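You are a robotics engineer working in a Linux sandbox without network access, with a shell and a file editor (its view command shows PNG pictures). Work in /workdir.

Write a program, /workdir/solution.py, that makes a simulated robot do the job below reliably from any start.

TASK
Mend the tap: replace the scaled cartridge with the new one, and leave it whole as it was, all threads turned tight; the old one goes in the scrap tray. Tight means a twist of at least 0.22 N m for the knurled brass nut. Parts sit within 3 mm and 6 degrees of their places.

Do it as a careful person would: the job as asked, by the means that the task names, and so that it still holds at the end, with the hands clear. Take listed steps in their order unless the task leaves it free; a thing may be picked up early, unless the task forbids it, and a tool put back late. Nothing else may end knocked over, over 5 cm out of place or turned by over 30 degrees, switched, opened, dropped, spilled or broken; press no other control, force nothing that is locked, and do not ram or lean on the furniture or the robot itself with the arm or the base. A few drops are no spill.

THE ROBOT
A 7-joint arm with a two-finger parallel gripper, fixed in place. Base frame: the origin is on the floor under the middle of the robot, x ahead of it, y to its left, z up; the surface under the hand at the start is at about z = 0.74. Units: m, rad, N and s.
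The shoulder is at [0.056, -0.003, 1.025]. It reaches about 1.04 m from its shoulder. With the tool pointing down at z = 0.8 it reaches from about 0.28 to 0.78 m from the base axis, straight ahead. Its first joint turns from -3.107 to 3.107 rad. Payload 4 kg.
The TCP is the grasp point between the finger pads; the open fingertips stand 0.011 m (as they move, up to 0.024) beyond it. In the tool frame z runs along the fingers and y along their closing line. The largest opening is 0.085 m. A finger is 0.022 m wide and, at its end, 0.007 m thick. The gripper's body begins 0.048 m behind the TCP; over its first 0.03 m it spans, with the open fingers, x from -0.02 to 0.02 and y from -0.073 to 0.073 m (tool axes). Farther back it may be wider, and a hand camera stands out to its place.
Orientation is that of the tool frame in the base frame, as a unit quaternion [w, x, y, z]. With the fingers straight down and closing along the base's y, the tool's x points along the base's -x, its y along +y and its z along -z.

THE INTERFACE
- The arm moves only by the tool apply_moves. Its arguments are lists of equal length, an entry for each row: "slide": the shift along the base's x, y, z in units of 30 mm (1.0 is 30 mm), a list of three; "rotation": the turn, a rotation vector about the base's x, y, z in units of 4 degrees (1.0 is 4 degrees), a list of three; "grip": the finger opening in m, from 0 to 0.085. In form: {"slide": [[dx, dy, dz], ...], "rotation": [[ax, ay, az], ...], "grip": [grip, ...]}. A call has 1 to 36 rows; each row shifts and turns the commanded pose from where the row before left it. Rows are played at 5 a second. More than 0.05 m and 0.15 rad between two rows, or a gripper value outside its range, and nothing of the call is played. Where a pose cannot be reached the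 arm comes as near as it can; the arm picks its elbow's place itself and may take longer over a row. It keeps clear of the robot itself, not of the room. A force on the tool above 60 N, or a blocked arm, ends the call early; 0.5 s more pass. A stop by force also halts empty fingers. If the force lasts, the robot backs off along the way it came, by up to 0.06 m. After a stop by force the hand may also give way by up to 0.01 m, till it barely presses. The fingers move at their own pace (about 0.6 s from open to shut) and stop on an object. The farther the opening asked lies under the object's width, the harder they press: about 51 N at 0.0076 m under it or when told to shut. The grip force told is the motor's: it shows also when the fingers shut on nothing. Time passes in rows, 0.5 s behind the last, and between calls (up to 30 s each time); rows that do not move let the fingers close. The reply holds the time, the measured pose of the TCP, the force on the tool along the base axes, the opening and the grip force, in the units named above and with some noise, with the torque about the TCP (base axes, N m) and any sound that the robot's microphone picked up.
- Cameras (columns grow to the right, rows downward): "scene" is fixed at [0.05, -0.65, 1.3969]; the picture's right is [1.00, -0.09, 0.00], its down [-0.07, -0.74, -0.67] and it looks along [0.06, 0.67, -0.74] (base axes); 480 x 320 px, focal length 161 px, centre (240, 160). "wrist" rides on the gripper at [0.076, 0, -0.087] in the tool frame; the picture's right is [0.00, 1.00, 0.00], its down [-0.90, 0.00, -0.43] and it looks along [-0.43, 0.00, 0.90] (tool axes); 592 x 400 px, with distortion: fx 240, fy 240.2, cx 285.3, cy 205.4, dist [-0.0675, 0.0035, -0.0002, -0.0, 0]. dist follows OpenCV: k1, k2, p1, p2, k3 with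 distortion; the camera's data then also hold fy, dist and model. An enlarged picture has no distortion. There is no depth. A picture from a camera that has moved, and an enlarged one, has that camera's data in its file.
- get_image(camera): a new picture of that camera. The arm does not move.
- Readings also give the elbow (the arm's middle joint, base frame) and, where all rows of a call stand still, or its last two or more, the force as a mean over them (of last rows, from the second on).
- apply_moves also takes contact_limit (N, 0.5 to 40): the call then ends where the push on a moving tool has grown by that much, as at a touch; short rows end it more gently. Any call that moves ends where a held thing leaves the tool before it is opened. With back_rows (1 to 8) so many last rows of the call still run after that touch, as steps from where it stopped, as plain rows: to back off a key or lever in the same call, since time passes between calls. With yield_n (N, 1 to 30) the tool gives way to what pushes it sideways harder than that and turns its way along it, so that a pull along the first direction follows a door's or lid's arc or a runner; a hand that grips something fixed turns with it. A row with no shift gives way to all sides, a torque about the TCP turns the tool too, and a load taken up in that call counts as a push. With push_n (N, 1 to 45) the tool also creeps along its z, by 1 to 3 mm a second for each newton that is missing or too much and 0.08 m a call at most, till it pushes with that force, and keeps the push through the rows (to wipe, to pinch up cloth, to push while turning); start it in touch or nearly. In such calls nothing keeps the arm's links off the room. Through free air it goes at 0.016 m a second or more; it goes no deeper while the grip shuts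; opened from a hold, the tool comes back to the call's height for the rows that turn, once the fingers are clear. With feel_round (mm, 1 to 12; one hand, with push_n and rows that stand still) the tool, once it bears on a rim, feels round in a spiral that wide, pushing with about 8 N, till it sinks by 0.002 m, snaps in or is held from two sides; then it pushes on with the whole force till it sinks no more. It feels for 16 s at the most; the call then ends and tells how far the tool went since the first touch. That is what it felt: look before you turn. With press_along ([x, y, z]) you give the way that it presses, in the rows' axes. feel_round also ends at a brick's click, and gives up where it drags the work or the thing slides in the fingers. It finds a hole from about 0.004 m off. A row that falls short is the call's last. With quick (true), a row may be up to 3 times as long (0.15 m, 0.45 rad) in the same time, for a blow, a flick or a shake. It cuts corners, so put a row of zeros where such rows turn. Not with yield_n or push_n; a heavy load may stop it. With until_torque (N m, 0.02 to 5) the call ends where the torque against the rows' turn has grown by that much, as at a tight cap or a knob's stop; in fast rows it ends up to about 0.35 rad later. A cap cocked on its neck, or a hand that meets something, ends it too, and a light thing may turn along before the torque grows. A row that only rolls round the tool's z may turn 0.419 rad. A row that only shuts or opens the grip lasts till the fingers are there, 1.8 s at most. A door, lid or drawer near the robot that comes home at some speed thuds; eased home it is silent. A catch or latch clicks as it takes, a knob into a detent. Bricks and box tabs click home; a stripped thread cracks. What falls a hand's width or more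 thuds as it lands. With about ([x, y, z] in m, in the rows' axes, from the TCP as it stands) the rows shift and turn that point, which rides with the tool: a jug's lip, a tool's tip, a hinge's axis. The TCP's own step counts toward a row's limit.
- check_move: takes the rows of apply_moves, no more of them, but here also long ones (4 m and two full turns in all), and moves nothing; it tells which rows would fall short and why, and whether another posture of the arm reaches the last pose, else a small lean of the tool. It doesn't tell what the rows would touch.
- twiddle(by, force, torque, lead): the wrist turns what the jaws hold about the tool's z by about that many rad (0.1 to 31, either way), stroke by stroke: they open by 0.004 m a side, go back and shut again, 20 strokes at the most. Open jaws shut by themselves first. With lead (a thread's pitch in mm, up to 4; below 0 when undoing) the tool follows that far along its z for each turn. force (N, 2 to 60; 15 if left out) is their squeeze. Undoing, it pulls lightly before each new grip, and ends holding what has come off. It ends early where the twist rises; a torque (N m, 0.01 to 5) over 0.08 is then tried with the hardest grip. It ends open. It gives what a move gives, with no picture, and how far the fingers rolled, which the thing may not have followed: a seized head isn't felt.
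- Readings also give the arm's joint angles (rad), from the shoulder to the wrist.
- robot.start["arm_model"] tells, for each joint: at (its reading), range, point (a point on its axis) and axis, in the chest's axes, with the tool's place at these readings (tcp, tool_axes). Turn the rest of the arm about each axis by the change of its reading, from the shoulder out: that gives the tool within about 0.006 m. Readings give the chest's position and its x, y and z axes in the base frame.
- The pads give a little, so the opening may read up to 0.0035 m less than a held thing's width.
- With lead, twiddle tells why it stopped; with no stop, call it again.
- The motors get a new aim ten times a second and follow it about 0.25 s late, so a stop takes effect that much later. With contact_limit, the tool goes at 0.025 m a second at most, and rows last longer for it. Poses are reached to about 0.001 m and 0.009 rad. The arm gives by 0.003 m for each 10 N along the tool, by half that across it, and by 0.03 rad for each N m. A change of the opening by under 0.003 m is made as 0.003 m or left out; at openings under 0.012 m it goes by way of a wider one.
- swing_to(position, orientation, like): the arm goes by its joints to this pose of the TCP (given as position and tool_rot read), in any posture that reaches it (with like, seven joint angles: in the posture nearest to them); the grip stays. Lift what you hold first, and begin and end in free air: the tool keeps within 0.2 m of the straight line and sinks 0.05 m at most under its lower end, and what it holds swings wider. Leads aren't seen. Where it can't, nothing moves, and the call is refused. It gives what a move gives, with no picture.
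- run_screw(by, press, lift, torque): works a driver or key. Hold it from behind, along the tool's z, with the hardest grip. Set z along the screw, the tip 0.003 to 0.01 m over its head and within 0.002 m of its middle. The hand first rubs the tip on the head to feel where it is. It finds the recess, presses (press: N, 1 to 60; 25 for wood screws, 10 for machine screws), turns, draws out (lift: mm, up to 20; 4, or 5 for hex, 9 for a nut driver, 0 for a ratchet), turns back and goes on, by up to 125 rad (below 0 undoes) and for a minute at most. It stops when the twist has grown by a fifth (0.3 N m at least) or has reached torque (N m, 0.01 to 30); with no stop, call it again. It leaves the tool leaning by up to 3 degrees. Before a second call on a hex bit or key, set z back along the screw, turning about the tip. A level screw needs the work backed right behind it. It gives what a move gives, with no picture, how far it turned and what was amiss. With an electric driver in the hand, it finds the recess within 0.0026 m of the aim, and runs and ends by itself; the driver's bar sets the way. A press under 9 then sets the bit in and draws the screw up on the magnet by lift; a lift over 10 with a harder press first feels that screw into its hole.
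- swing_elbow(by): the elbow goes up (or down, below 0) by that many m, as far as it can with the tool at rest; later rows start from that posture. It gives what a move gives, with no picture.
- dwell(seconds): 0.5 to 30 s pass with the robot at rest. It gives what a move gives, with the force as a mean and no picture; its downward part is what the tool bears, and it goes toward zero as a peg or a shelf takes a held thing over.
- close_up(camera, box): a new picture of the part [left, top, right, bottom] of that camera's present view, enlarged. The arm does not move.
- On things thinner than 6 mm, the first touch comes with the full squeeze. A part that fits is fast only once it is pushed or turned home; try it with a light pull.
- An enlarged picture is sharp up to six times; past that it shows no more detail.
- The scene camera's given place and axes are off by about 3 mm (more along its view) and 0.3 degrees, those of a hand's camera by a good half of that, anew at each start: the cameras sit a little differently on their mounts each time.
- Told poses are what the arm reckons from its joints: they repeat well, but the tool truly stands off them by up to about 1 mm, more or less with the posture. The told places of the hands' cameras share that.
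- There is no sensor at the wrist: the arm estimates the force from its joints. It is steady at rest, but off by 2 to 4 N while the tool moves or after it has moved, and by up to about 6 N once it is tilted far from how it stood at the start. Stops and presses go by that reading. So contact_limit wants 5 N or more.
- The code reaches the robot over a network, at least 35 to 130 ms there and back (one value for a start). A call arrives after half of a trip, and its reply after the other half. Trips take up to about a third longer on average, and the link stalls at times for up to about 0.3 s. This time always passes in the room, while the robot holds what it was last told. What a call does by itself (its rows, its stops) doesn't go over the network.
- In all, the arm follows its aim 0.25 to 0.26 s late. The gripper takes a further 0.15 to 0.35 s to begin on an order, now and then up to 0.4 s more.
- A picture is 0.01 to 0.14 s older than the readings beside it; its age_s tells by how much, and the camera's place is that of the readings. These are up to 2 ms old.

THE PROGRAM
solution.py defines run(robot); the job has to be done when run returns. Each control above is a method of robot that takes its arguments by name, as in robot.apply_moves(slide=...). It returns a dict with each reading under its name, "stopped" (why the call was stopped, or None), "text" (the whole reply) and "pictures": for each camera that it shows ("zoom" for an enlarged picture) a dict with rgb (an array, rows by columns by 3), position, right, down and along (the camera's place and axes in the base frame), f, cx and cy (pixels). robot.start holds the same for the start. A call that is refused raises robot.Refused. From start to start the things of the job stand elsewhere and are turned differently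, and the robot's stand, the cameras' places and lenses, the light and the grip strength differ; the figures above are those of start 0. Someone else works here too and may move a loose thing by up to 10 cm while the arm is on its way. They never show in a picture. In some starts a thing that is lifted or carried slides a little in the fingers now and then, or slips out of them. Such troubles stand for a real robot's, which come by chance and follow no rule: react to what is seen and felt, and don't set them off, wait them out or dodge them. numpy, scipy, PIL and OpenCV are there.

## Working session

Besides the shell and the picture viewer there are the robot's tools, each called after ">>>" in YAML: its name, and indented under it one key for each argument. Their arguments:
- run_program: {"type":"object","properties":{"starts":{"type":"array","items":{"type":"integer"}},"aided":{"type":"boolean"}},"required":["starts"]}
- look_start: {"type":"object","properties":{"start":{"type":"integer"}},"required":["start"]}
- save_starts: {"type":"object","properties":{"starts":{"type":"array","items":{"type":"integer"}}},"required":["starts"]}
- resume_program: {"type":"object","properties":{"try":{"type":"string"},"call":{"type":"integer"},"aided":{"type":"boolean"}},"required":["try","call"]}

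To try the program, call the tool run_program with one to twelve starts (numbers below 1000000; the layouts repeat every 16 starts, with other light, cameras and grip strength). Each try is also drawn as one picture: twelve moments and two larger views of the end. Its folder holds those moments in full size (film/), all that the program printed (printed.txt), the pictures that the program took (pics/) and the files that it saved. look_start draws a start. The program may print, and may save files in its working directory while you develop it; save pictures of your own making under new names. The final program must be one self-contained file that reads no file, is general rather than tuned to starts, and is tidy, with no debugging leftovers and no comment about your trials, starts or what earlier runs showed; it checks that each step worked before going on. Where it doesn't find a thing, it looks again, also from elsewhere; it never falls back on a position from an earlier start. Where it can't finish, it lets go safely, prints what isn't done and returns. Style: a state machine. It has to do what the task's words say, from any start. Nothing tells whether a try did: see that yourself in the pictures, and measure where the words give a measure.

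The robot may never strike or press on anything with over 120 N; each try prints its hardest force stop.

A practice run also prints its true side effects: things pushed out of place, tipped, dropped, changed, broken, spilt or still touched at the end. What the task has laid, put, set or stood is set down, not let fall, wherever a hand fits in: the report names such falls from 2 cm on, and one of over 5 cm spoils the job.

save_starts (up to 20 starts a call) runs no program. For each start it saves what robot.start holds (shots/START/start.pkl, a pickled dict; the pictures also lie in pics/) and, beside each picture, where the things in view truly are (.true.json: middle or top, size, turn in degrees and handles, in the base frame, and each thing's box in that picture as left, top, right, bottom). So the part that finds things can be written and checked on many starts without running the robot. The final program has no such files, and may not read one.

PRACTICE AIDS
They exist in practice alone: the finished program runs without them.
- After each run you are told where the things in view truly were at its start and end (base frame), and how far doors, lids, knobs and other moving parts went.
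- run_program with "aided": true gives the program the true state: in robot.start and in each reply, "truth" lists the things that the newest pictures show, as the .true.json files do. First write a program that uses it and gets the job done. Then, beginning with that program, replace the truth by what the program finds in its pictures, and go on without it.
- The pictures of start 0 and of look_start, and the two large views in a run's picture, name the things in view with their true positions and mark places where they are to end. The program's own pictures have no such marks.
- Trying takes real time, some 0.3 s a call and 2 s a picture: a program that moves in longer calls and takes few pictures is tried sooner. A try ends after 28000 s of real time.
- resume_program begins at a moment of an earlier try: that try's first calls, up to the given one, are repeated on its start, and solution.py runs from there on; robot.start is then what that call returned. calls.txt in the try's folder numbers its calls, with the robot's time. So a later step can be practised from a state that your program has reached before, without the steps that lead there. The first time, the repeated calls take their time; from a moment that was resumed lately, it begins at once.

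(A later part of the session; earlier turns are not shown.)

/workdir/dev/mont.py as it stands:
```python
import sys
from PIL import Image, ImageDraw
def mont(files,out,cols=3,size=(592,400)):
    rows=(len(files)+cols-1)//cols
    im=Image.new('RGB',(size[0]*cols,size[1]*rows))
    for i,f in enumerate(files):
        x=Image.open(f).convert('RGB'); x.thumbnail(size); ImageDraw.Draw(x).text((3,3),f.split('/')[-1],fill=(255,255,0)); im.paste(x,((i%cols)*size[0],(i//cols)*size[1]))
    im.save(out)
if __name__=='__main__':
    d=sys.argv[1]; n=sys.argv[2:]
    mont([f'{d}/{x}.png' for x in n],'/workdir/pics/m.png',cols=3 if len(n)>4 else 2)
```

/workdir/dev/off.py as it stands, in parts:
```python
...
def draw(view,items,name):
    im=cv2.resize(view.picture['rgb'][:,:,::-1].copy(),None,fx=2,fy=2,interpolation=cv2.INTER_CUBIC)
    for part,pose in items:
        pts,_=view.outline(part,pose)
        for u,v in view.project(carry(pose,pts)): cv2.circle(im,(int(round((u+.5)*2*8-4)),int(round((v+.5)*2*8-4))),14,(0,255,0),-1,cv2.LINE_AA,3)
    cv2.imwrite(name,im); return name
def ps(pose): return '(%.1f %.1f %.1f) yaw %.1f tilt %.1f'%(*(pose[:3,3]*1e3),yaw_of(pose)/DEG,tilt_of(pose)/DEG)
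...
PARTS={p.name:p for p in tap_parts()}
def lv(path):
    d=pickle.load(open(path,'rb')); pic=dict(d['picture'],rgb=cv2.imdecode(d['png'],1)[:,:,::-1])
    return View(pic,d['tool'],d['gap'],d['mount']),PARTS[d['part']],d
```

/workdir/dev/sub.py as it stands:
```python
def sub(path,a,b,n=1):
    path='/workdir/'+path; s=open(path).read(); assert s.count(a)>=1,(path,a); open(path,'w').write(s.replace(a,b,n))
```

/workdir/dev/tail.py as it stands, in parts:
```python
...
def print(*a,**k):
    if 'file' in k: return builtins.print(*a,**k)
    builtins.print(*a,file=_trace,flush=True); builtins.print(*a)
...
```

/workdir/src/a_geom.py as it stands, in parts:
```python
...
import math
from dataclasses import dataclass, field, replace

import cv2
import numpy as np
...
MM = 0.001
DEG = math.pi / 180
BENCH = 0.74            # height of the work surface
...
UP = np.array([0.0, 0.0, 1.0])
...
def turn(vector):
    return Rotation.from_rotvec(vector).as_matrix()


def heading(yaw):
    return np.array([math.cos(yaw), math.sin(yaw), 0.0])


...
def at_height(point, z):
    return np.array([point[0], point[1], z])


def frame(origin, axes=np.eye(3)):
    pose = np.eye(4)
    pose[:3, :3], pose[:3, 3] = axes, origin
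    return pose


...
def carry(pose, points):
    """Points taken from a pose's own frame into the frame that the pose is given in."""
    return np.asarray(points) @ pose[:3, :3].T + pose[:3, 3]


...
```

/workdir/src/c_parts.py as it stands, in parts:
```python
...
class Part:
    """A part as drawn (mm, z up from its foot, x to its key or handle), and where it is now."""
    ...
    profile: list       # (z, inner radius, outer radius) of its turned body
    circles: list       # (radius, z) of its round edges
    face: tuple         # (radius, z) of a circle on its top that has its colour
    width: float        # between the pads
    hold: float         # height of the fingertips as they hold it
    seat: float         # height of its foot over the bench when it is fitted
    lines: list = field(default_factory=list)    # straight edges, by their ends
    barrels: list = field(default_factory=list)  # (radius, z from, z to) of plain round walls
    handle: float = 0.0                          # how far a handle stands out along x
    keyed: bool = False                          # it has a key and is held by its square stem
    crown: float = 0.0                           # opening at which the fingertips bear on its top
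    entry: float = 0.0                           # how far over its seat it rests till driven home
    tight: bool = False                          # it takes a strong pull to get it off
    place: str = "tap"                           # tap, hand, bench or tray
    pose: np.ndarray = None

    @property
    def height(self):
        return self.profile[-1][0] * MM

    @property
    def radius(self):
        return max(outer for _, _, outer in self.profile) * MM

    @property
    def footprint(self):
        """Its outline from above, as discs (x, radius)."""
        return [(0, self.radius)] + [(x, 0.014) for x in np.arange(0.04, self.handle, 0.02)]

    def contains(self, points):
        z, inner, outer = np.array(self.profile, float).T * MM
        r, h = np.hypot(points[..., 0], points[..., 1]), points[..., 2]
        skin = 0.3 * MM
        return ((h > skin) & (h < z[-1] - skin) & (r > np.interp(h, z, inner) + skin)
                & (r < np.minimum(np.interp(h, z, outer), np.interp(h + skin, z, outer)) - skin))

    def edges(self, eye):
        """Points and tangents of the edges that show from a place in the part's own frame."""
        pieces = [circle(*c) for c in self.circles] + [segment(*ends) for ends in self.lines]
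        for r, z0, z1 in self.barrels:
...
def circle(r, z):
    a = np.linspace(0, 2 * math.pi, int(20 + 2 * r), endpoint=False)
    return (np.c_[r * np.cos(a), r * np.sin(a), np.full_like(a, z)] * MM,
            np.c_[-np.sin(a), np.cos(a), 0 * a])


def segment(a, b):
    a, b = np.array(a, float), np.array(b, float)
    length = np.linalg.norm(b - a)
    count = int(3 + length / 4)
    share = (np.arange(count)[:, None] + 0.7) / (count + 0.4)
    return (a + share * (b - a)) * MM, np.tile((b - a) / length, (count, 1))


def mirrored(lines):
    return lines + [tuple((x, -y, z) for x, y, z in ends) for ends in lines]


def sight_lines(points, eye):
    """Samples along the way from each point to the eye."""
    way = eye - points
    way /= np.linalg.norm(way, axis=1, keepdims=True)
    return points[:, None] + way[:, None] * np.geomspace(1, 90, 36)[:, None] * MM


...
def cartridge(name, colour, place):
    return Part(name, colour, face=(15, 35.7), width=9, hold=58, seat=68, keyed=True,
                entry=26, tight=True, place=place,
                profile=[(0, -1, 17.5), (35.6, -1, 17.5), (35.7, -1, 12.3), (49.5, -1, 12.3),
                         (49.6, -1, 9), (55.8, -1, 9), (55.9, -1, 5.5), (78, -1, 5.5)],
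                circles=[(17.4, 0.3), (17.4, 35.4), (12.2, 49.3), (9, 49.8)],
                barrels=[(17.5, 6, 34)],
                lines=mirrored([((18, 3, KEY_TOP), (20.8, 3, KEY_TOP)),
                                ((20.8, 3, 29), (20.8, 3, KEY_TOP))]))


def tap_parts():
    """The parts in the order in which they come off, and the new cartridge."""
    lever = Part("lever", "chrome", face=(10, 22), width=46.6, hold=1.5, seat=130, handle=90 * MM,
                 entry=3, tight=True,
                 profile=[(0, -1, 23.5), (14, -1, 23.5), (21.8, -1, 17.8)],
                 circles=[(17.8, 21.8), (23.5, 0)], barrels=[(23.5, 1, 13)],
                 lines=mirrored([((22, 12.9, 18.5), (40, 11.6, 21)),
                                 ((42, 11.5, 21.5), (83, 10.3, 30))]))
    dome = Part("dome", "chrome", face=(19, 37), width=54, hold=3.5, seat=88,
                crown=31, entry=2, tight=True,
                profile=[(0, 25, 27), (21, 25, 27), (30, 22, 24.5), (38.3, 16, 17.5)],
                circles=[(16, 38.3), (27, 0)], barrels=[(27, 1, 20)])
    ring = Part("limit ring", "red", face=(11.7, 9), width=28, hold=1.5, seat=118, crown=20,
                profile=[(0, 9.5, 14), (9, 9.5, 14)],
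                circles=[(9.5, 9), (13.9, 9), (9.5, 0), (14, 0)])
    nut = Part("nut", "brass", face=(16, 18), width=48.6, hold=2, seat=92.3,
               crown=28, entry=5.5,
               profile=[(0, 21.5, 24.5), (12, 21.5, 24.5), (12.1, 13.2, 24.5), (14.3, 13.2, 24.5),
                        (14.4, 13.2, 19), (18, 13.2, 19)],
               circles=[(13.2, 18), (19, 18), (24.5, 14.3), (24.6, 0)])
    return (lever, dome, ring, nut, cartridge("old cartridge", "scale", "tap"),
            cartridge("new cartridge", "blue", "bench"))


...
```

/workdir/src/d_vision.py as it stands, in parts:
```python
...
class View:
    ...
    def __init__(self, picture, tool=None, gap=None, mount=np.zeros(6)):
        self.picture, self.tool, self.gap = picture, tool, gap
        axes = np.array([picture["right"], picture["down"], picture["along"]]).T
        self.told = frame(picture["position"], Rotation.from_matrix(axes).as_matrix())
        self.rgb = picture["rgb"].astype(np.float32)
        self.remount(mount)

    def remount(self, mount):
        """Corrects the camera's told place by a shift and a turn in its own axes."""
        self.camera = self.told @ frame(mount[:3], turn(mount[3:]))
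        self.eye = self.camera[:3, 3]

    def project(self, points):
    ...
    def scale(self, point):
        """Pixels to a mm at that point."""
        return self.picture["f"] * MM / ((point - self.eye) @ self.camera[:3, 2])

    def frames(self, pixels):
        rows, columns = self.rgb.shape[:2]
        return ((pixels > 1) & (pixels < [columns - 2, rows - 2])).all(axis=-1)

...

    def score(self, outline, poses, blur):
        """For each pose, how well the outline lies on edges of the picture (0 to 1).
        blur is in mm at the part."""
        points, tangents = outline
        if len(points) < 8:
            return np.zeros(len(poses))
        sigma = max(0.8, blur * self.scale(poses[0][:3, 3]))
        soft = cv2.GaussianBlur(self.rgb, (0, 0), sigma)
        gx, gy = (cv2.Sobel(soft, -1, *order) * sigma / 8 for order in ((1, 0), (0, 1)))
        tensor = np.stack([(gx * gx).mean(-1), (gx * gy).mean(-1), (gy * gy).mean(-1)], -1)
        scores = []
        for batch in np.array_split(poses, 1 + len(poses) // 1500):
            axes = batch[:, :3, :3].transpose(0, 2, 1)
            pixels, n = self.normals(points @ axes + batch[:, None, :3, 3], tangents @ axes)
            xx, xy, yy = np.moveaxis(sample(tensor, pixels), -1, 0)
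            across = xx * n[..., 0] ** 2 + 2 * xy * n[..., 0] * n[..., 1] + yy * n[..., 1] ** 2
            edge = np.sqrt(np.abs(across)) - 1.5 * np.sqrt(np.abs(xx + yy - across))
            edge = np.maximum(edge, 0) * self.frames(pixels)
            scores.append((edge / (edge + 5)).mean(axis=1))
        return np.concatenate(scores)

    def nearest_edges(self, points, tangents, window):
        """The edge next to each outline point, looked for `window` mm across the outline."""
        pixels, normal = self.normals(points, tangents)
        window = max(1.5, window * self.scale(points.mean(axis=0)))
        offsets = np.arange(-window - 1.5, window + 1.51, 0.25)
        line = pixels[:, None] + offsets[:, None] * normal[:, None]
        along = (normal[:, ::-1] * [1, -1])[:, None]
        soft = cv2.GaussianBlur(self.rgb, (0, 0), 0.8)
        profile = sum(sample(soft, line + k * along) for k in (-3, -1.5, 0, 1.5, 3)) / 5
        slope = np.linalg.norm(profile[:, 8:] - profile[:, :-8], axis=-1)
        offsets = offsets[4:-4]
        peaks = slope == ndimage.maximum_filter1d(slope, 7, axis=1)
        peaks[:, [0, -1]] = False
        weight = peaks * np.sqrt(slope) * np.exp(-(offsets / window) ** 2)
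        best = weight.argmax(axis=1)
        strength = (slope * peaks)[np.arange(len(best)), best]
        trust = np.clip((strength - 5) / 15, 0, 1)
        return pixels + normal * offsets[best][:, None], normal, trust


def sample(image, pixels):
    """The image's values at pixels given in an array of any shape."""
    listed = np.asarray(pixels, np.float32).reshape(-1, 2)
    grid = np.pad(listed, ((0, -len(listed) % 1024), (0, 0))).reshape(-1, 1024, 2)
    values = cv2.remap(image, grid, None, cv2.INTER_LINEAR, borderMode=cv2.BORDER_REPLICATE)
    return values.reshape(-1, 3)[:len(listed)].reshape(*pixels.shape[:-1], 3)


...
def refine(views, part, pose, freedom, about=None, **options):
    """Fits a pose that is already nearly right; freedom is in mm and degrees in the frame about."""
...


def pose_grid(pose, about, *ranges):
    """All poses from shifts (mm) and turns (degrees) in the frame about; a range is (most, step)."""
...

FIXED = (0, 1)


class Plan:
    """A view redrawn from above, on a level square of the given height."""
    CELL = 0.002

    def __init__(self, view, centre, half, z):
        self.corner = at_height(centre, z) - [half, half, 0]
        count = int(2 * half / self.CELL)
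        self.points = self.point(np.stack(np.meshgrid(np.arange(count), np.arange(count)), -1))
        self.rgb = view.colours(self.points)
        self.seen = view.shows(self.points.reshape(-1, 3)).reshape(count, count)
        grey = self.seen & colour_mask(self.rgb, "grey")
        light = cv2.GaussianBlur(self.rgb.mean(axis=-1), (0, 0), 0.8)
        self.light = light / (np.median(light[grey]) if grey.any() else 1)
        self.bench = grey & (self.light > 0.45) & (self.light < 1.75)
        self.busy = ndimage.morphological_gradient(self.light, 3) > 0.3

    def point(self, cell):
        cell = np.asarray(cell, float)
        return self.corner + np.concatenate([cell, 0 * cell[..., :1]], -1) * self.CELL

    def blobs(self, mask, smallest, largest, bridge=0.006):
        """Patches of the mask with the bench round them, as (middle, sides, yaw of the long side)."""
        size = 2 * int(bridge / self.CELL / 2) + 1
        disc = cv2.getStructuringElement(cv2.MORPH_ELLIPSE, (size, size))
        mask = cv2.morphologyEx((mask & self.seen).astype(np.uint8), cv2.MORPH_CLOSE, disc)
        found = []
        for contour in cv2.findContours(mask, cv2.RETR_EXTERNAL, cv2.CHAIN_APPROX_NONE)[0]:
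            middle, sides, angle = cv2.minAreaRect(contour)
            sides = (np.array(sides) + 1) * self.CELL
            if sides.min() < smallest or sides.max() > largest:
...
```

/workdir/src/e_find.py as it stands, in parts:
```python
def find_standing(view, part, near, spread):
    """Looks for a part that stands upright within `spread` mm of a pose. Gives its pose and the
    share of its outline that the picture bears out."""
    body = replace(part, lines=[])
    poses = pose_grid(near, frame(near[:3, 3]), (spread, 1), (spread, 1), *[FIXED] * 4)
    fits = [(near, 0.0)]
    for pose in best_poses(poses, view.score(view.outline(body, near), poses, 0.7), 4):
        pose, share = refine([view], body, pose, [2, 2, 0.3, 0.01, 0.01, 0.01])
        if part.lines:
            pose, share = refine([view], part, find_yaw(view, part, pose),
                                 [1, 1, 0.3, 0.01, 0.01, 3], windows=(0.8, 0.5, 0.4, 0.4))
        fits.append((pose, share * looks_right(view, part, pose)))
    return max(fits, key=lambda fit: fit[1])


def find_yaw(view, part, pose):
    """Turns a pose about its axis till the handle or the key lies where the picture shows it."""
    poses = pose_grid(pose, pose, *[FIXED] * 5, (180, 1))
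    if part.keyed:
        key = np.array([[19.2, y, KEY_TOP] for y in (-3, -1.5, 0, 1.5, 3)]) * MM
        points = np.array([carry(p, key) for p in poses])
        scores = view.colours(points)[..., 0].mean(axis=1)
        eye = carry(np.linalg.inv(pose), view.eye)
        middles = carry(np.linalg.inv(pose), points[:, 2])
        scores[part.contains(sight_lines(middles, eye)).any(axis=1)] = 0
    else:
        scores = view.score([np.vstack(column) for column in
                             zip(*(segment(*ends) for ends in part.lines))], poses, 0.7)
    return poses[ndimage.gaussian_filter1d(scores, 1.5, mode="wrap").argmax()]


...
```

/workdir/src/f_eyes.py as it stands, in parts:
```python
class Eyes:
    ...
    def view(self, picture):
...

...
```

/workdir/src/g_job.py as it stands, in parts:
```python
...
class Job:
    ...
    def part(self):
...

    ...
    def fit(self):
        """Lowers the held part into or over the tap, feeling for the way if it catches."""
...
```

View /workdir/pics/m.png

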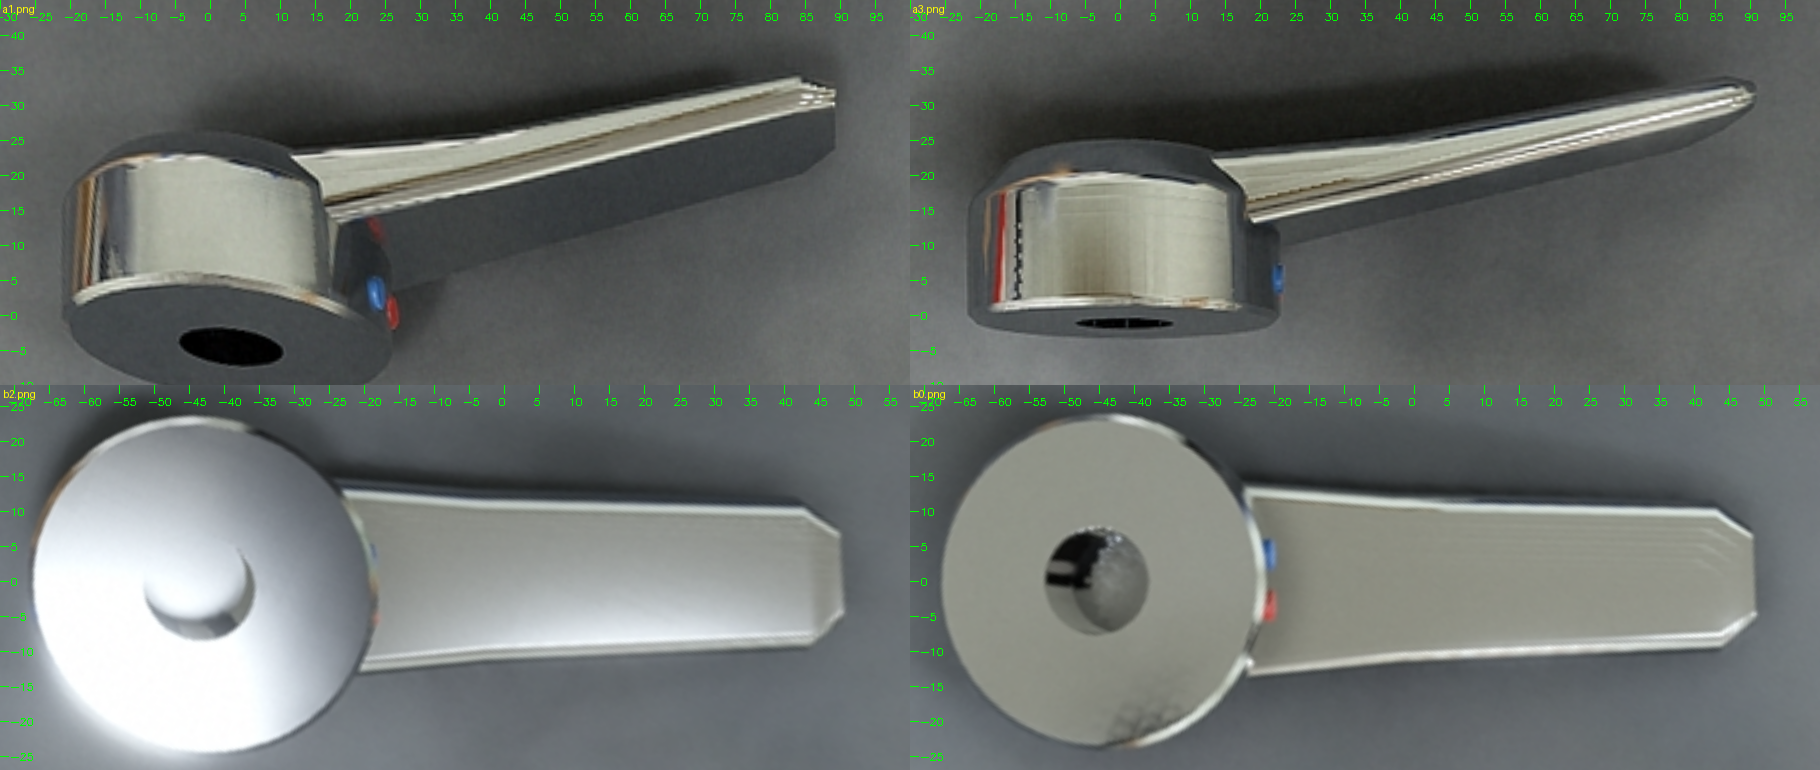

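```bash
cd /workdir && cp -r src src_v1 && python3 - <<'E'
import sys; sys.path.insert(0,'dev')
from sub import sub
f='src/c_parts.py'
sub(f,'''    handle: float = 0.0                          # how far a handle stands out along x
''','''    handle: list = field(default_factory=list)   # (x, half width, z from, z to) along its handle
''')
sub(f,'''    @property
    def footprint(self):
        """Its outline from above, as discs (x, radius)."""
        return [(0, self.radius)] + [(x, 0.014) for x in np.arange(0.04, self.handle, 0.02)]
''','''    @property
    def length(self):
        """How far it stands out from its axis, along x."""
        return self.handle[-1][0] * MM if self.handle else self.radius

    @property
    def footprint(self):
        """Its outline from above, as discs (x, radius)."""
        return [(0, self.radius)] + [(x, 0.014) for x in np.arange(0.04, self.length, 0.02)]

    @cached_property
    def skin(self):
        """Points all over its outside."""
        return np.vstack([circle(outer, z)[0][::2] for z, _, outer in self.profile]
                         + [segment(*ends)[0] for ends in self.lines])
''')
sub(f,'''        skin = 0.3 * MM
        return ((h > skin) & (h < z[-1] - skin) & (r > np.interp(h, z, inner) + skin)
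                & (r < np.minimum(np.interp(h, z, outer), np.interp(h + skin, z, outer)) - skin))
''','''        film = 0.3 * MM
        inside = ((h > film) & (h < z[-1] - film) & (r > np.interp(h, z, inner) + film)
                  & (r < np.minimum(np.interp(h, z, outer), np.interp(h + film, z, outer)) - film))
        if self.handle:
            x, *sizes = np.array(self.handle, float).T * MM
            half, low, high = (np.interp(points[..., 0], x, size, 0, 0) for size in sizes)
            inside |= (np.abs(points[..., 1]) < half - film) & (h > low + film) & (h < high - film)
        return inside
''')
sub(f,'''                circles=[(17.4, 0.3), (17.4, 35.4), (12.2, 49.3), (9, 49.8)],
                barrels=[(17.5, 6, 34)],''','''                circles=[(17.4, 0.3), (17.4, 35.4), (12.2, 49.3), (9, 49.8)],
                barrels=[(17.5, 6, 34), (12.3, 37, 48), (5.5, 58, 76)],''')
sub(f,'''    lever = Part("lever", "chrome", face=(10, 22), width=46.6, hold=1.5, seat=130, handle=90 * MM,
                 entry=3, tight=True,
                 profile=[(0, -1, 23.5), (14, -1, 23.5), (21.8, -1, 17.8)],
                 circles=[(17.8, 21.8), (23.5, 0)], barrels=[(23.5, 1, 13)],
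                 lines=mirrored([((22, 12.9, 18.5), (40, 11.6, 21)),
                                 ((42, 11.5, 21.5), (83, 10.3, 30))]))''','''    handle = [(20, 12.8, 13, 21), (42, 11.3, 18, 24), (85, 9.9, 28.3, 32.5), (90, 5, 30, 32)]
    lever = Part("lever", "chrome", face=(10, 22), width=46.6, hold=1.5, seat=130, handle=handle,
                 entry=3, tight=True,
                 profile=[(0, -1, 23.5), (14, -1, 23.5), (21.8, -1, 17.8)],
                 circles=[(17.8, 21.8), (23.5, 0), (6.7, 0)], barrels=[(23.5, 1, 13)],
                 lines=mirrored([((a[0], a[1], a[k]), (b[0], b[1], b[k]))
                                 for a, b in zip(handle, handle[1:3]) for k in (2, 3)]))''')
sub(f,"circles=[(16, 38.3), (27, 0)], barrels","circles=[(16, 38.3), (27, 0), (25.1, 0)], barrels")
sub(f,"circles=[(9.5, 9), (13.9, 9), (9.5, 0), (14, 0)])","circles=[(9.5, 9), (13.9, 9), (9.5, 0), (14, 0)], barrels=[(14, 1, 8)])")
sub(f,"circles=[(13.2, 18), (19, 18), (24.5, 14.3), (24.6, 0)])","circles=[(13.2, 18), (19, 18), (24.5, 14.3), (24.6, 0), (21.6, 0), (13.2, 12)],\n               barrels=[(24.5, 1, 13)])")
sub('src/a_geom.py','from dataclasses import dataclass, field, replace\n','from dataclasses import dataclass, field, replace\nfrom functools import cached_property\n')
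f='src/d_vision.py'
sub(f,'''        sigma = max(0.8, blur * self.scale(poses[0][:3, 3]))
        soft = cv2.GaussianBlur(self.rgb, (0, 0), sigma)
        gx, gy = (cv2.Sobel(soft, -1, *order) * sigma / 8 for order in ((1, 0), (0, 1)))
        tensor = np.stack([(gx * gx).mean(-1), (gx * gy).mean(-1), (gy * gy).mean(-1)], -1)
        scores = []''','''        slopes = self.slopes(blur * self.scale(poses[0][:3, 3]))
        scores = []''')
sub(f,'''            xx, xy, yy = np.moveaxis(sample(tensor, pixels), -1, 0)
            across = xx * n[..., 0] ** 2 + 2 * xy * n[..., 0] * n[..., 1] + yy * n[..., 1] ** 2
            edge = np.sqrt(np.abs(across)) - 1.5 * np.sqrt(np.abs(xx + yy - across))
            edge = np.maximum(edge, 0) * self.frames(pixels)
            scores.append((edge / (edge + 5)).mean(axis=1))''','''            scores.append((edge_across(sample(slopes, pixels), n) * self.frames(pixels)).mean(axis=1))''')
sub(f,'''    def score(self, outline, poses, blur):''','''    def slopes(self, blur):
        """The products xx, xy and yy of the picture's slopes, after a blur in pixels."""
        blur = max(0.8, blur)
        soft = cv2.GaussianBlur(self.rgb, (0, 0), blur)
        gx, gy = (cv2.Sobel(soft, -1, *order) * blur / 8 for order in ((1, 0), (0, 1)))
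        return np.stack([(gx * gx).mean(-1), (gx * gy).mean(-1), (gy * gy).mean(-1)], -1)

    def score(self, outline, poses, blur):''')
sub(f,'''def sample(image, pixels):''','''def edge_across(slopes, normal):
    """How clearly these slopes make an edge across a normal (0 to 1)."""
    xx, xy, yy = np.moveaxis(slopes, -1, 0)
    nx, ny = np.moveaxis(normal, -1, 0)
    across = xx * nx * nx + 2 * xy * nx * ny + yy * ny * ny
    edge = np.maximum(np.sqrt(np.abs(across)) - 1.5 * np.sqrt(np.abs(xx + yy - across)), 0)
    return edge / (edge + 5)


def sample(image, pixels):''')
sub(f,'''        soft = cv2.GaussianBlur(self.rgb, (0, 0), 0.8)
        profile = sum(sample(soft, line''','''        profile = sum(sample(self.soft, line''')
sub(f,'''        self.remount(mount)

''','''        self.soft = cv2.GaussianBlur(self.rgb, (0, 0), 0.8)
        self.remount(mount)

''')
sub(f,'''FIXED = (0, 1)

''','''FIXED = (0, 1)


class Votes:
    """Scores an outline at all places round a point at once, by sliding it over a view's edges."""
    CELL, SHIFT, RIM, WAYS = 1.5, 40, 36, 12

    def __init__(self, view, centre):
        self.view, self.centre = view, view.project(centre)
        self.cell = self.CELL * view.scale(centre)
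        cells = np.arange(-self.SHIFT - self.RIM, self.SHIFT + self.RIM + 1)
        pixels = self.centre + np.stack(np.meshgrid(cells, cells), -1) * self.cell
        slopes = sample(view.slopes(0.5 * self.cell), pixels)
        edges = np.stack([edge_across(slopes, heading(way)[:2]) * view.frames(pixels)
                          for way in np.arange(self.WAYS) * math.pi / self.WAYS])
        edges = 0.5 * edges + 0.5 * ndimage.maximum_filter(edges, (1, 3, 3))
        self.edges = np.lib.stride_tricks.sliding_window_view(
            edges.astype(np.float32), [2 * self.SHIFT + 1] * 2, axis=(1, 2))

    def cells(self, points, most):
        cells = np.rint((self.view.project(points) - self.centre) / self.cell).astype(int)
        return tuple(np.clip(cells, -most, most).T[::-1] + most)

    def tally(self, part, pose):
        """The score of the part's outline for each shift from this pose."""
        points, tangents = part.edges(carry(np.linalg.inv(pose), self.view.eye))
        points, tangents = carry(pose, points[::2]), tangents[::2] @ pose[:3, :3].T
        normals = self.view.normals(points, tangents)[1]
        ways = np.rint(np.arctan2(normals[:, 1], normals[:, 0]) / math.pi * self.WAYS).astype(int)
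        return self.edges[(ways % self.WAYS, *self.cells(points, self.RIM))].mean(axis=0)

''')
f='src/e_find.py'
sub(f,"    body = replace(part, lines=[])\n","    body = replace(part, lines=[], handle=[])\n")
sub(f,'''def find_yaw(view, part, pose):''','''def find_fallen(views, part, near):
    """Looks for a part that lies any way round, with its middle within some 35 mm of a point."""
    body, middle = replace(part, lines=[], handle=[]), UP * part.height / 2
    steps = np.arange(-18, 19) * 2 * MM
    places = near + np.stack(np.meshgrid(steps, steps, steps[8:-8]), -1).reshape(-1, 3)
    votes = [Votes(view, near) for view in views]
    cells = [each.cells(places, each.SHIFT) for each in votes]
    found = []
    for axes in directions(9 * DEG):
        pose = frame(near - axes @ middle, axes)
        scores = sum(each.tally(body, pose)[at] for each, at in zip(votes, cells))
        scores[places[:, 2] - near[2] + carry(pose, body.skin)[:, 2].min() < BENCH - 3 * MM] = 0
        found.append((scores.max(), frame(places[scores.argmax()] - near) @ pose))
    seeds = []
    for _, pose in sorted(found, key=lambda each: -each[0]):
        if len(seeds) < 12 and all(np.linalg.norm(carry(pose, middle) - carry(seed, middle)) > 5 * MM
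                                   or pose[:3, 2] @ seed[:3, 2] < 0.93 for seed in seeds):
            seeds.append(pose)
    fits = []
    for pose in seeds:
        pose, share = refine(views, body, pose, [2, 2, 2, 5, 5, 0.01], pose @ frame(middle),
                             windows=(2.5, 1.5, 1, 0.7, 0.5))
        if part.handle:
            poses = pose_grid(pose, pose, *[FIXED] * 5, (180, 1))
            pose = poses[sum(view.score(straight_edges(part), poses, 1.5) for view in views).argmax()]
            pose, share = refine(views, part, pose, [1, 1, 1, 3, 3, 3], windows=(2.5, 1.5, 1, 0.7, 0.5))
        fits.append((pose, share))
    find_fallen.fits = fits
    return max(fits, key=lambda fit: fit[1])


def directions(step):
    """Axes whose z points every way, about a step apart."""
    for tilt in np.arange(0, math.pi + step / 2, step):
        for yaw in np.linspace(0, 2 * math.pi, 1 + int(2 * math.pi * abs(math.sin(tilt)) / step), False):
            yield turn(UP * yaw) @ turn([0, tilt, 0])


def straight_edges(part):
    return [np.vstack(column) for column in zip(*(segment(*ends) for ends in part.lines))]


def find_yaw(view, part, pose):''')
sub(f,'''        scores = view.score([np.vstack(column) for column in
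                             zip(*(segment(*ends) for ends in part.lines))], poses, 0.7)''','''        scores = view.score(straight_edges(part), poses, 0.7)''')
E
cat > dev/t8.py <<'E'
exec(open('/workdir/dev/off.py').read())
from multiprocessing import Pool
cv2.setNumThreads(1)
sets=[sorted(glob.glob(f[:-5]+'[012].pkl')) for f in sorted(glob.glob('runs/030_*/*_c0.pkl')+glob.glob('runs/02[348]_*/c0.pkl'))]
def one(fs):
    vs=[lv(f) for f in fs]; part=vs[0][1]; t=vs[0][2]['truth'][0]; views=[v[0] for v in vs]
    rng=np.random.default_rng(1); c=np.array(t['centre']); near=at_height(c+rng.uniform(-.015,.015,3),BENCH+0.025)
    if part.handle:
        a=(t['yaw']+90)*DEG; near=near-heading(a)*0.03
    t0=time.time(); pose,sh=find_fallen(views,part,near)
    alt=[s for p,s in find_fallen.fits if p[:3,2]@pose[:3,2]<0.9 or np.linalg.norm(p[:3,3]-pose[:3,3])>0.006]
    name='pics/%s_%s.png'%(fs[0].split('/')[1][4:],part.name.split()[0]); draw(views[-1],[(part,pose)],name)
    return '%s %d %s sh %.2f alt %.2f low %.1f | T %s t%s %.0fs'%(name[5:-4],len(fs),ps(pose),sh,max(alt+[0]),(carry(pose,part.skin)[:,2].min()-BENCH)*1e3,t['centre'],t['tilt'],time.time()-t0),name
if __name__=='__main__':
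    with Pool(os.cpu_count()) as p: r=p.map(one,sets,1)
    for l,_ in r: print(l)
    mont([n for _,n in r],'pics/m.png',cols=5,size=(380,257))
E
nproc; OMP_NUM_THREADS=1 python3 dev/t8.py
```

```text
2
start2_lever 3 (433.0 -354.8 767.1) yaw 53.1 tilt 114.8 sh 0.64 alt 0.40 low -3.1 | T [0.464, -0.338, 0.759] t116 3s
start7_lever 3 (488.2 -251.6 763.5) yaw 38.0 tilt 174.3 sh 0.66 alt 0.39 low -0.4 | T [0.516, -0.23, 0.752] t175 3s
start1_new 3 (668.0 -377.4 757.3) yaw -140.0 tilt 83.8 sh 0.65 alt 0.36 low -0.2 | T [0.639, -0.401, 0.76] t83 2s
start0_lever 3 (444.0 -280.6 762.5) yaw 166.2 tilt 173.3 sh 0.59 alt 0.47 low -1.3 | T [0.411, -0.272, 0.752] t175 3s
start0_limit 3 (496.5 -430.2 765.9) yaw -180.0 tilt 179.6 sh 0.63 alt 0.62 low 16.9 | T [0.497, -0.43, 0.763] t0 2s
start0_old 3 (588.6 -364.0 757.7) yaw -35.7 tilt 84.6 sh 0.48 alt 0.39 low -0.2 | T [0.62, -0.387, 0.76] t83 2s
start2_dome 3 (590.6 -445.3 777.7) yaw 180.0 tilt 179.5 sh 0.60 alt 0.34 low -0.7 | T [0.59, -0.445, 0.76] t180 2s
start2_nut 3 (485.7 -225.0 739.5) yaw -27.6 tilt 3.0 sh 0.58 alt 0.30 low -1.7 | T [0.486, -0.225, 0.749] t0 3s
start3_dome 3 (261.6 -396.0 775.2) yaw -77.1 tilt 178.4 sh 0.46 alt 0.34 low -3.6 | T [0.261, -0.394, 0.76] t180 2s
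start3_lever 3 (257.0 -478.1 762.9) yaw 62.9 tilt 174.1 sh 0.69 alt 0.43 low -0.9 | T [0.273, -0.446, 0.752] t175 3s
start5_dome 3 (513.4 -516.8 777.7) yaw 180.0 tilt 179.7 sh 0.63 alt 0.50 low -0.8 | T [0.513, -0.516, 0.76] t180 2s
start5_lever 1 (548.1 -572.0 749.9) yaw -124.5 tilt 3.2 sh 0.64 alt 0.63 low 8.6 | T [0.53, -0.598, 0.757] t0 1s
start5_limit 1 (323.5 -704.9 755.9) yaw 170.2 tilt 87.9 sh 0.71 alt 0.66 low 1.9 | T [0.32, -0.701, 0.753] t90 1s
start5_nut 3 (550.7 -221.3 757.5) yaw 180.0 tilt 179.5 sh 0.77 alt 0.41 low -0.7 | T [0.55, -0.221, 0.749] t180 3s
start5_old 3 (525.4 -460.3 757.8) yaw 134.6 tilt 91.3 sh 0.57 alt 0.43 low -3.7 | T [0.552, -0.488, 0.756] t90 2s
start8_dome 3 (367.6 -387.7 778.2) yaw 180.0 tilt 179.9 sh 0.62 alt 0.31 low -0.1 | T [0.368, -0.388, 0.76] t180 2s
start8_lever 3 (428.8 -402.8 762.9) yaw 91.9 tilt 174.0 sh 0.71 alt 0.32 low -1.7 | T [0.428, -0.369, 0.752] t175 3s
```

View /workdir/pics/m.png

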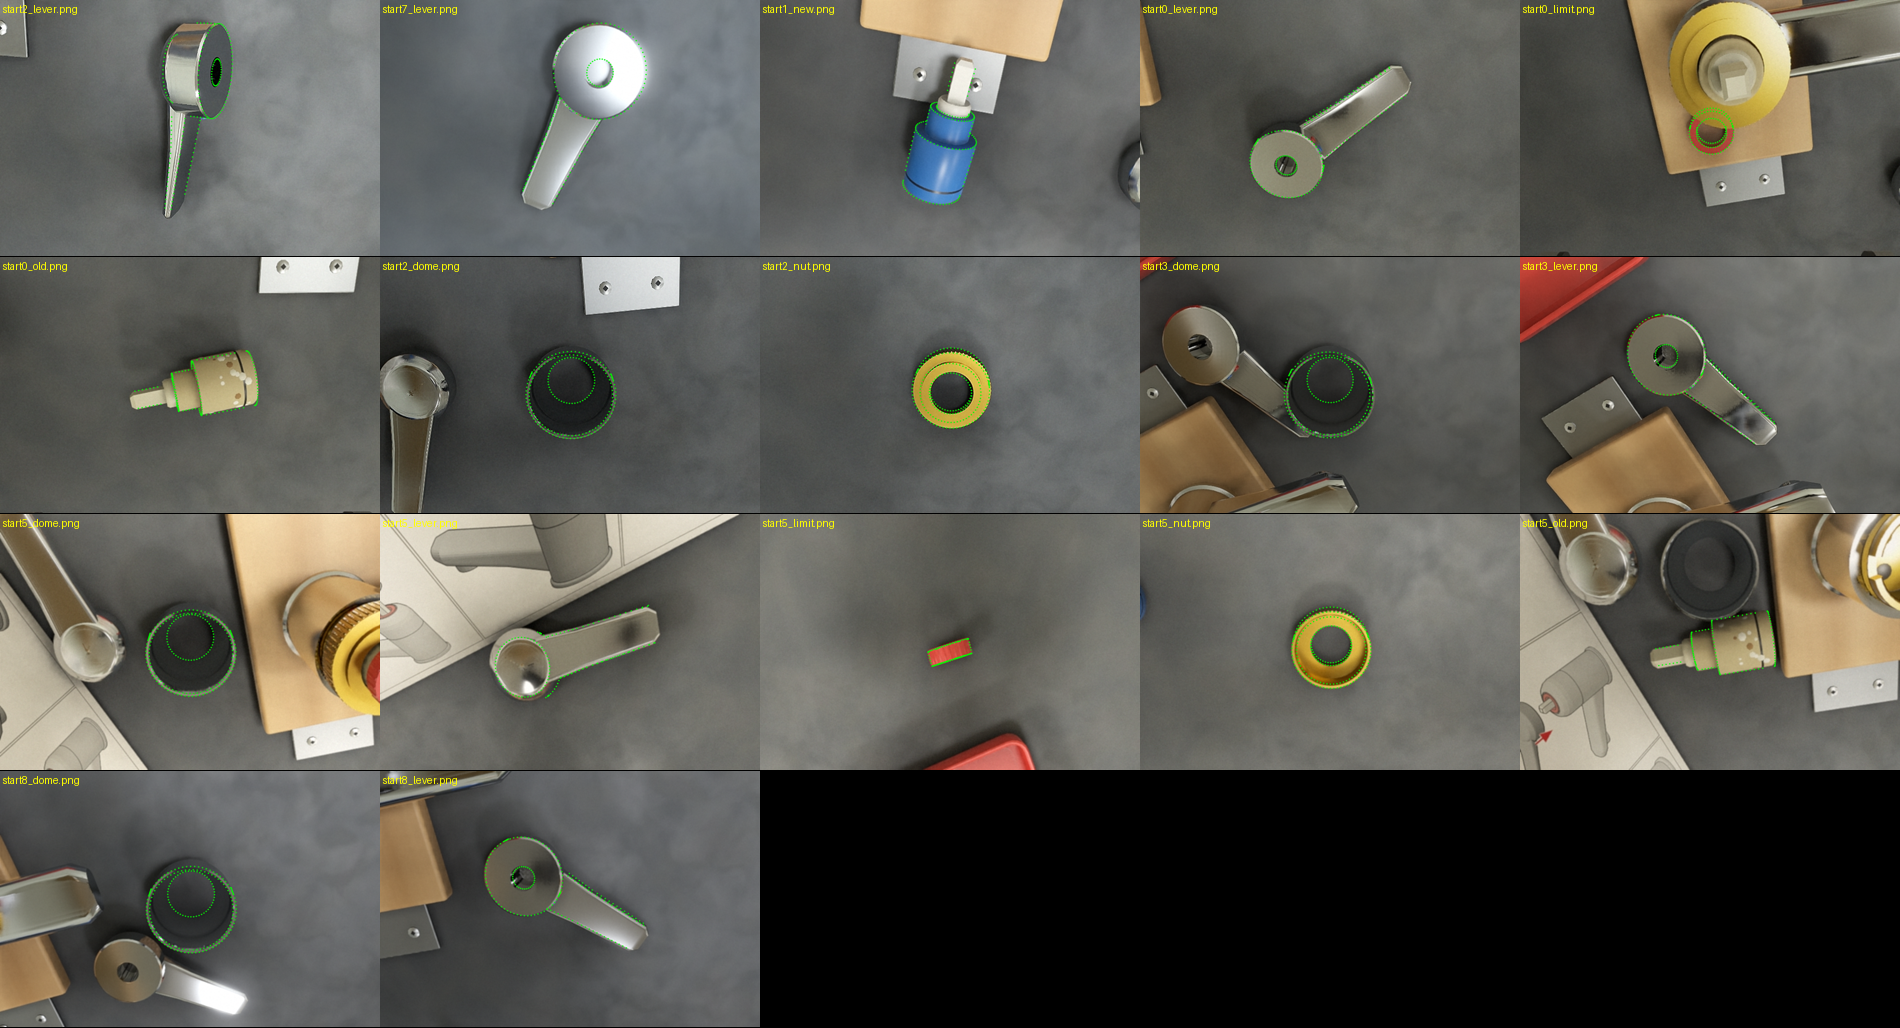

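```bash
cd /workdir && cat > dev/t9.py <<'E'
exec(open('/workdir/dev/off.py').read())
from multiprocessing import Pool
cv2.setNumThreads(1)
sets=[s for s in [sorted(glob.glob(f[:-5]+'[012].pkl')) for f in sorted(glob.glob('runs/030_*/*_c0.pkl')+glob.glob('runs/02[348]_*/c0.pkl'))] if len(s)==3]
def one(fs):
    vs=[lv(f) for f in fs]; part=vs[0][1]; t=vs[0][2]['truth'][0]; views=[v[0] for v in vs]
    near=at_height(np.array(t['centre']),BENCH+0.025)
    if part.handle: near=near-heading((t['yaw']+90)*DEG)*0.03
    pose,sh=find_fallen(views,part,near)
    neg={}
    for q in PARTS.values():
        if q.keyed and part.keyed or q is part or q.name[0]=='o': continue
        p,s=find_fallen(views,q,near); neg[q.name[:4]]=round(s,2)
    return fs,pose,sh,neg
if __name__=='__main__':
    with Pool(2) as p: r=p.map(one,sets,1)
    pickle.dump(r,open('dev/fallen.pkl','wb'))
    for fs,pose,sh,neg in r: print(fs[0][9:-6],'%.2f'%sh,neg)
    # edge profiles: mean edge strength for changes of r and z of each circle
    for name in ('dome','lever','nut','cartridge'):
        data=[([lv(f)[0] for f in fs],lv(fs[0])[1],pose) for fs,pose,_,_ in r if name in lv(fs[0])[1].name]
        part=data[0][1]
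        extra={'dome':[(22,30),(25,21),(27,21),(16,34)],'lever':[(23.5,15)],'nut':[],'cartridge':[(17.5,4.5),(9,55.8),(5,78),(12.3,35.7)]}[name]
        for c in part.circles+extra:
            row=[]
            for d in np.arange(-2,2.1,0.5):
                cc=(c[0],c[1]+d) if name=='cartridge' else (c[0]+d,c[1]); s=[]
                for views,_,pose in data:
                    for v in views:
                        pts,tg=circle(*c); ok=~part.contains(sight_lines(pts,carry(np.linalg.inv(pose),v.eye))).any(1)
                        if ok.sum()>=8:
                            k=np.linspace(0,len(circle(*cc)[0])-1,len(ok)).astype(int)[ok]
                            s.append(v.score([a[k] for a in circle(*cc)],pose[None],0.3)[0])
                row.append(np.mean(s) if s else 0)
            print(name,c,len(s),' '.join('%.2f'%x for x in row))
E
OMP_NUM_THREADS=1 python3 dev/t9.py
```

```text
start2/ 0.64 {'dome': 0.37, 'limi': 0.63, 'nut': 0.47, 'new ': 0.35}
start7/ 0.66 {'dome': 0.41, 'limi': 0.5, 'nut': 0.39, 'new ': 0.27}
start1/ 0.65 {'leve': 0.38, 'dome': 0.32, 'limi': 0.48, 'nut': 0.29}
start0/lever_ 0.57 {'dome': 0.22, 'limi': 0.39, 'nut': 0.29, 'new ': 0.29}
start0/limit_ 0.62 {'leve': 0.37, 'dome': 0.53, 'nut': 0.43, 'new ': 0.36}
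start0/old_ 0.56 {'leve': 0.3, 'dome': 0.27, 'limi': 0.47, 'nut': 0.31}
start2/dome_ 0.59 {'leve': 0.34, 'limi': 0.31, 'nut': 0.36, 'new ': 0.34}
start2/nut_ 0.57 {'leve': 0.26, 'dome': 0.27, 'limi': 0.31, 'new ': 0.22}
start3/dome_ 0.63 {'leve': 0.28, 'limi': 0.39, 'nut': 0.31, 'new ': 0.29}
start3/lever_ 0.61 {'dome': 0.44, 'limi': 0.48, 'nut': 0.33, 'new ': 0.37}
start5/dome_ 0.61 {'leve': 0.46, 'limi': 0.42, 'nut': 0.39, 'new ': 0.28}
start5/nut_ 0.78 {'leve': 0.32, 'dome': 0.33, 'limi': 0.25, 'new ': 0.3}
start5/old_ 0.56 {'leve': 0.29, 'dome': 0.69, 'limi': 0.69, 'nut': 0.35}
start8/dome_ 0.62 {'leve': 0.24, 'limi': 0.32, 'nut': 0.31, 'new ': 0.29}
start8/lever_ 0.70 {'dome': 0.32, 'limi': 0.39, 'nut': 0.31, 'new ': 0.23}
dome (16, 38.3) 12 0.03 0.03 0.07 0.19 0.24 0.15 0.05 0.04 0.05
dome (27, 0) 12 0.56 0.60 0.52 0.54 0.62 0.45 0.16 0.05 0.05
dome (25.1, 0) 12 0.16 0.24 0.27 0.40 0.58 0.59 0.50 0.57 0.60
dome (22, 30) 12 0.01 0.01 0.02 0.03 0.04 0.05 0.06 0.07 0.08
dome (25, 21) 12 0.04 0.06 0.15 0.22 0.19 0.28 0.33 0.30 0.33
dome (27, 21) 8 0.27 0.23 0.22 0.28 0.28 0.14 0.08 0.11 0.11
dome (16, 34) 12 0.04 0.05 0.11 0.17 0.18 0.12 0.05 0.02 0.03
lever (17.8, 21.8) 3 0.48 0.45 0.38 0.33 0.26 0.22 0.25 0.27 0.32
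lever (23.5, 0) 15 0.17 0.34 0.47 0.55 0.58 0.48 0.27 0.13 0.10
lever (6.7, 0) 15 0.11 0.12 0.13 0.21 0.37 0.51 0.54 0.38 0.21
lever (23.5, 15) 15 0.31 0.32 0.31 0.25 0.22 0.19 0.12 0.09 0.10
nut (13.2, 18) 6 0.12 0.15 0.25 0.51 0.68 0.70 0.56 0.35 0.22
nut (19, 18) 3 0.02 0.04 0.06 0.14 0.19 0.15 0.11 0.08 0.04
nut (24.5, 14.3) 5 0.28 0.30 0.36 0.51 0.59 0.55 0.38 0.23 0.15
nut (24.6, 0) 5 0.51 0.54 0.40 0.50 0.61 0.57 0.38 0.19 0.13
nut (21.6, 0) 3 0.12 0.12 0.18 0.25 0.36 0.48 0.60 0.65 0.45
nut (13.2, 12) 6 0.14 0.17 0.28 0.52 0.67 0.69 0.57 0.35 0.22
cartridge (17.4, 0.3) 9 0.10 0.22 0.40 0.53 0.53 0.40 0.24 0.15 0.11
cartridge (17.4, 35.4) 9 0.08 0.07 0.14 0.36 0.49 0.46 0.29 0.16 0.11
cartridge (12.2, 49.3) 9 0.03 0.05 0.12 0.30 0.40 0.37 0.27 0.16 0.10
cartridge (9, 49.8) 8 0.06 0.13 0.28 0.39 0.37 0.26 0.19 0.17 0.15
cartridge (17.5, 4.5) 9 0.11 0.10 0.09 0.08 0.07 0.06 0.05 0.09 0.31
cartridge (9, 55.8) 9 0.06 0.08 0.17 0.32 0.38 0.30 0.15 0.11 0.10
cartridge (5, 78) 9 0.19 0.14 0.23 0.34 0.38 0.29 0.18 0.07 0.04
cartridge (12.3, 35.7) 8 0.09 0.20 0.33 0.42 0.45 0.37 0.22 0.21 0.23
```

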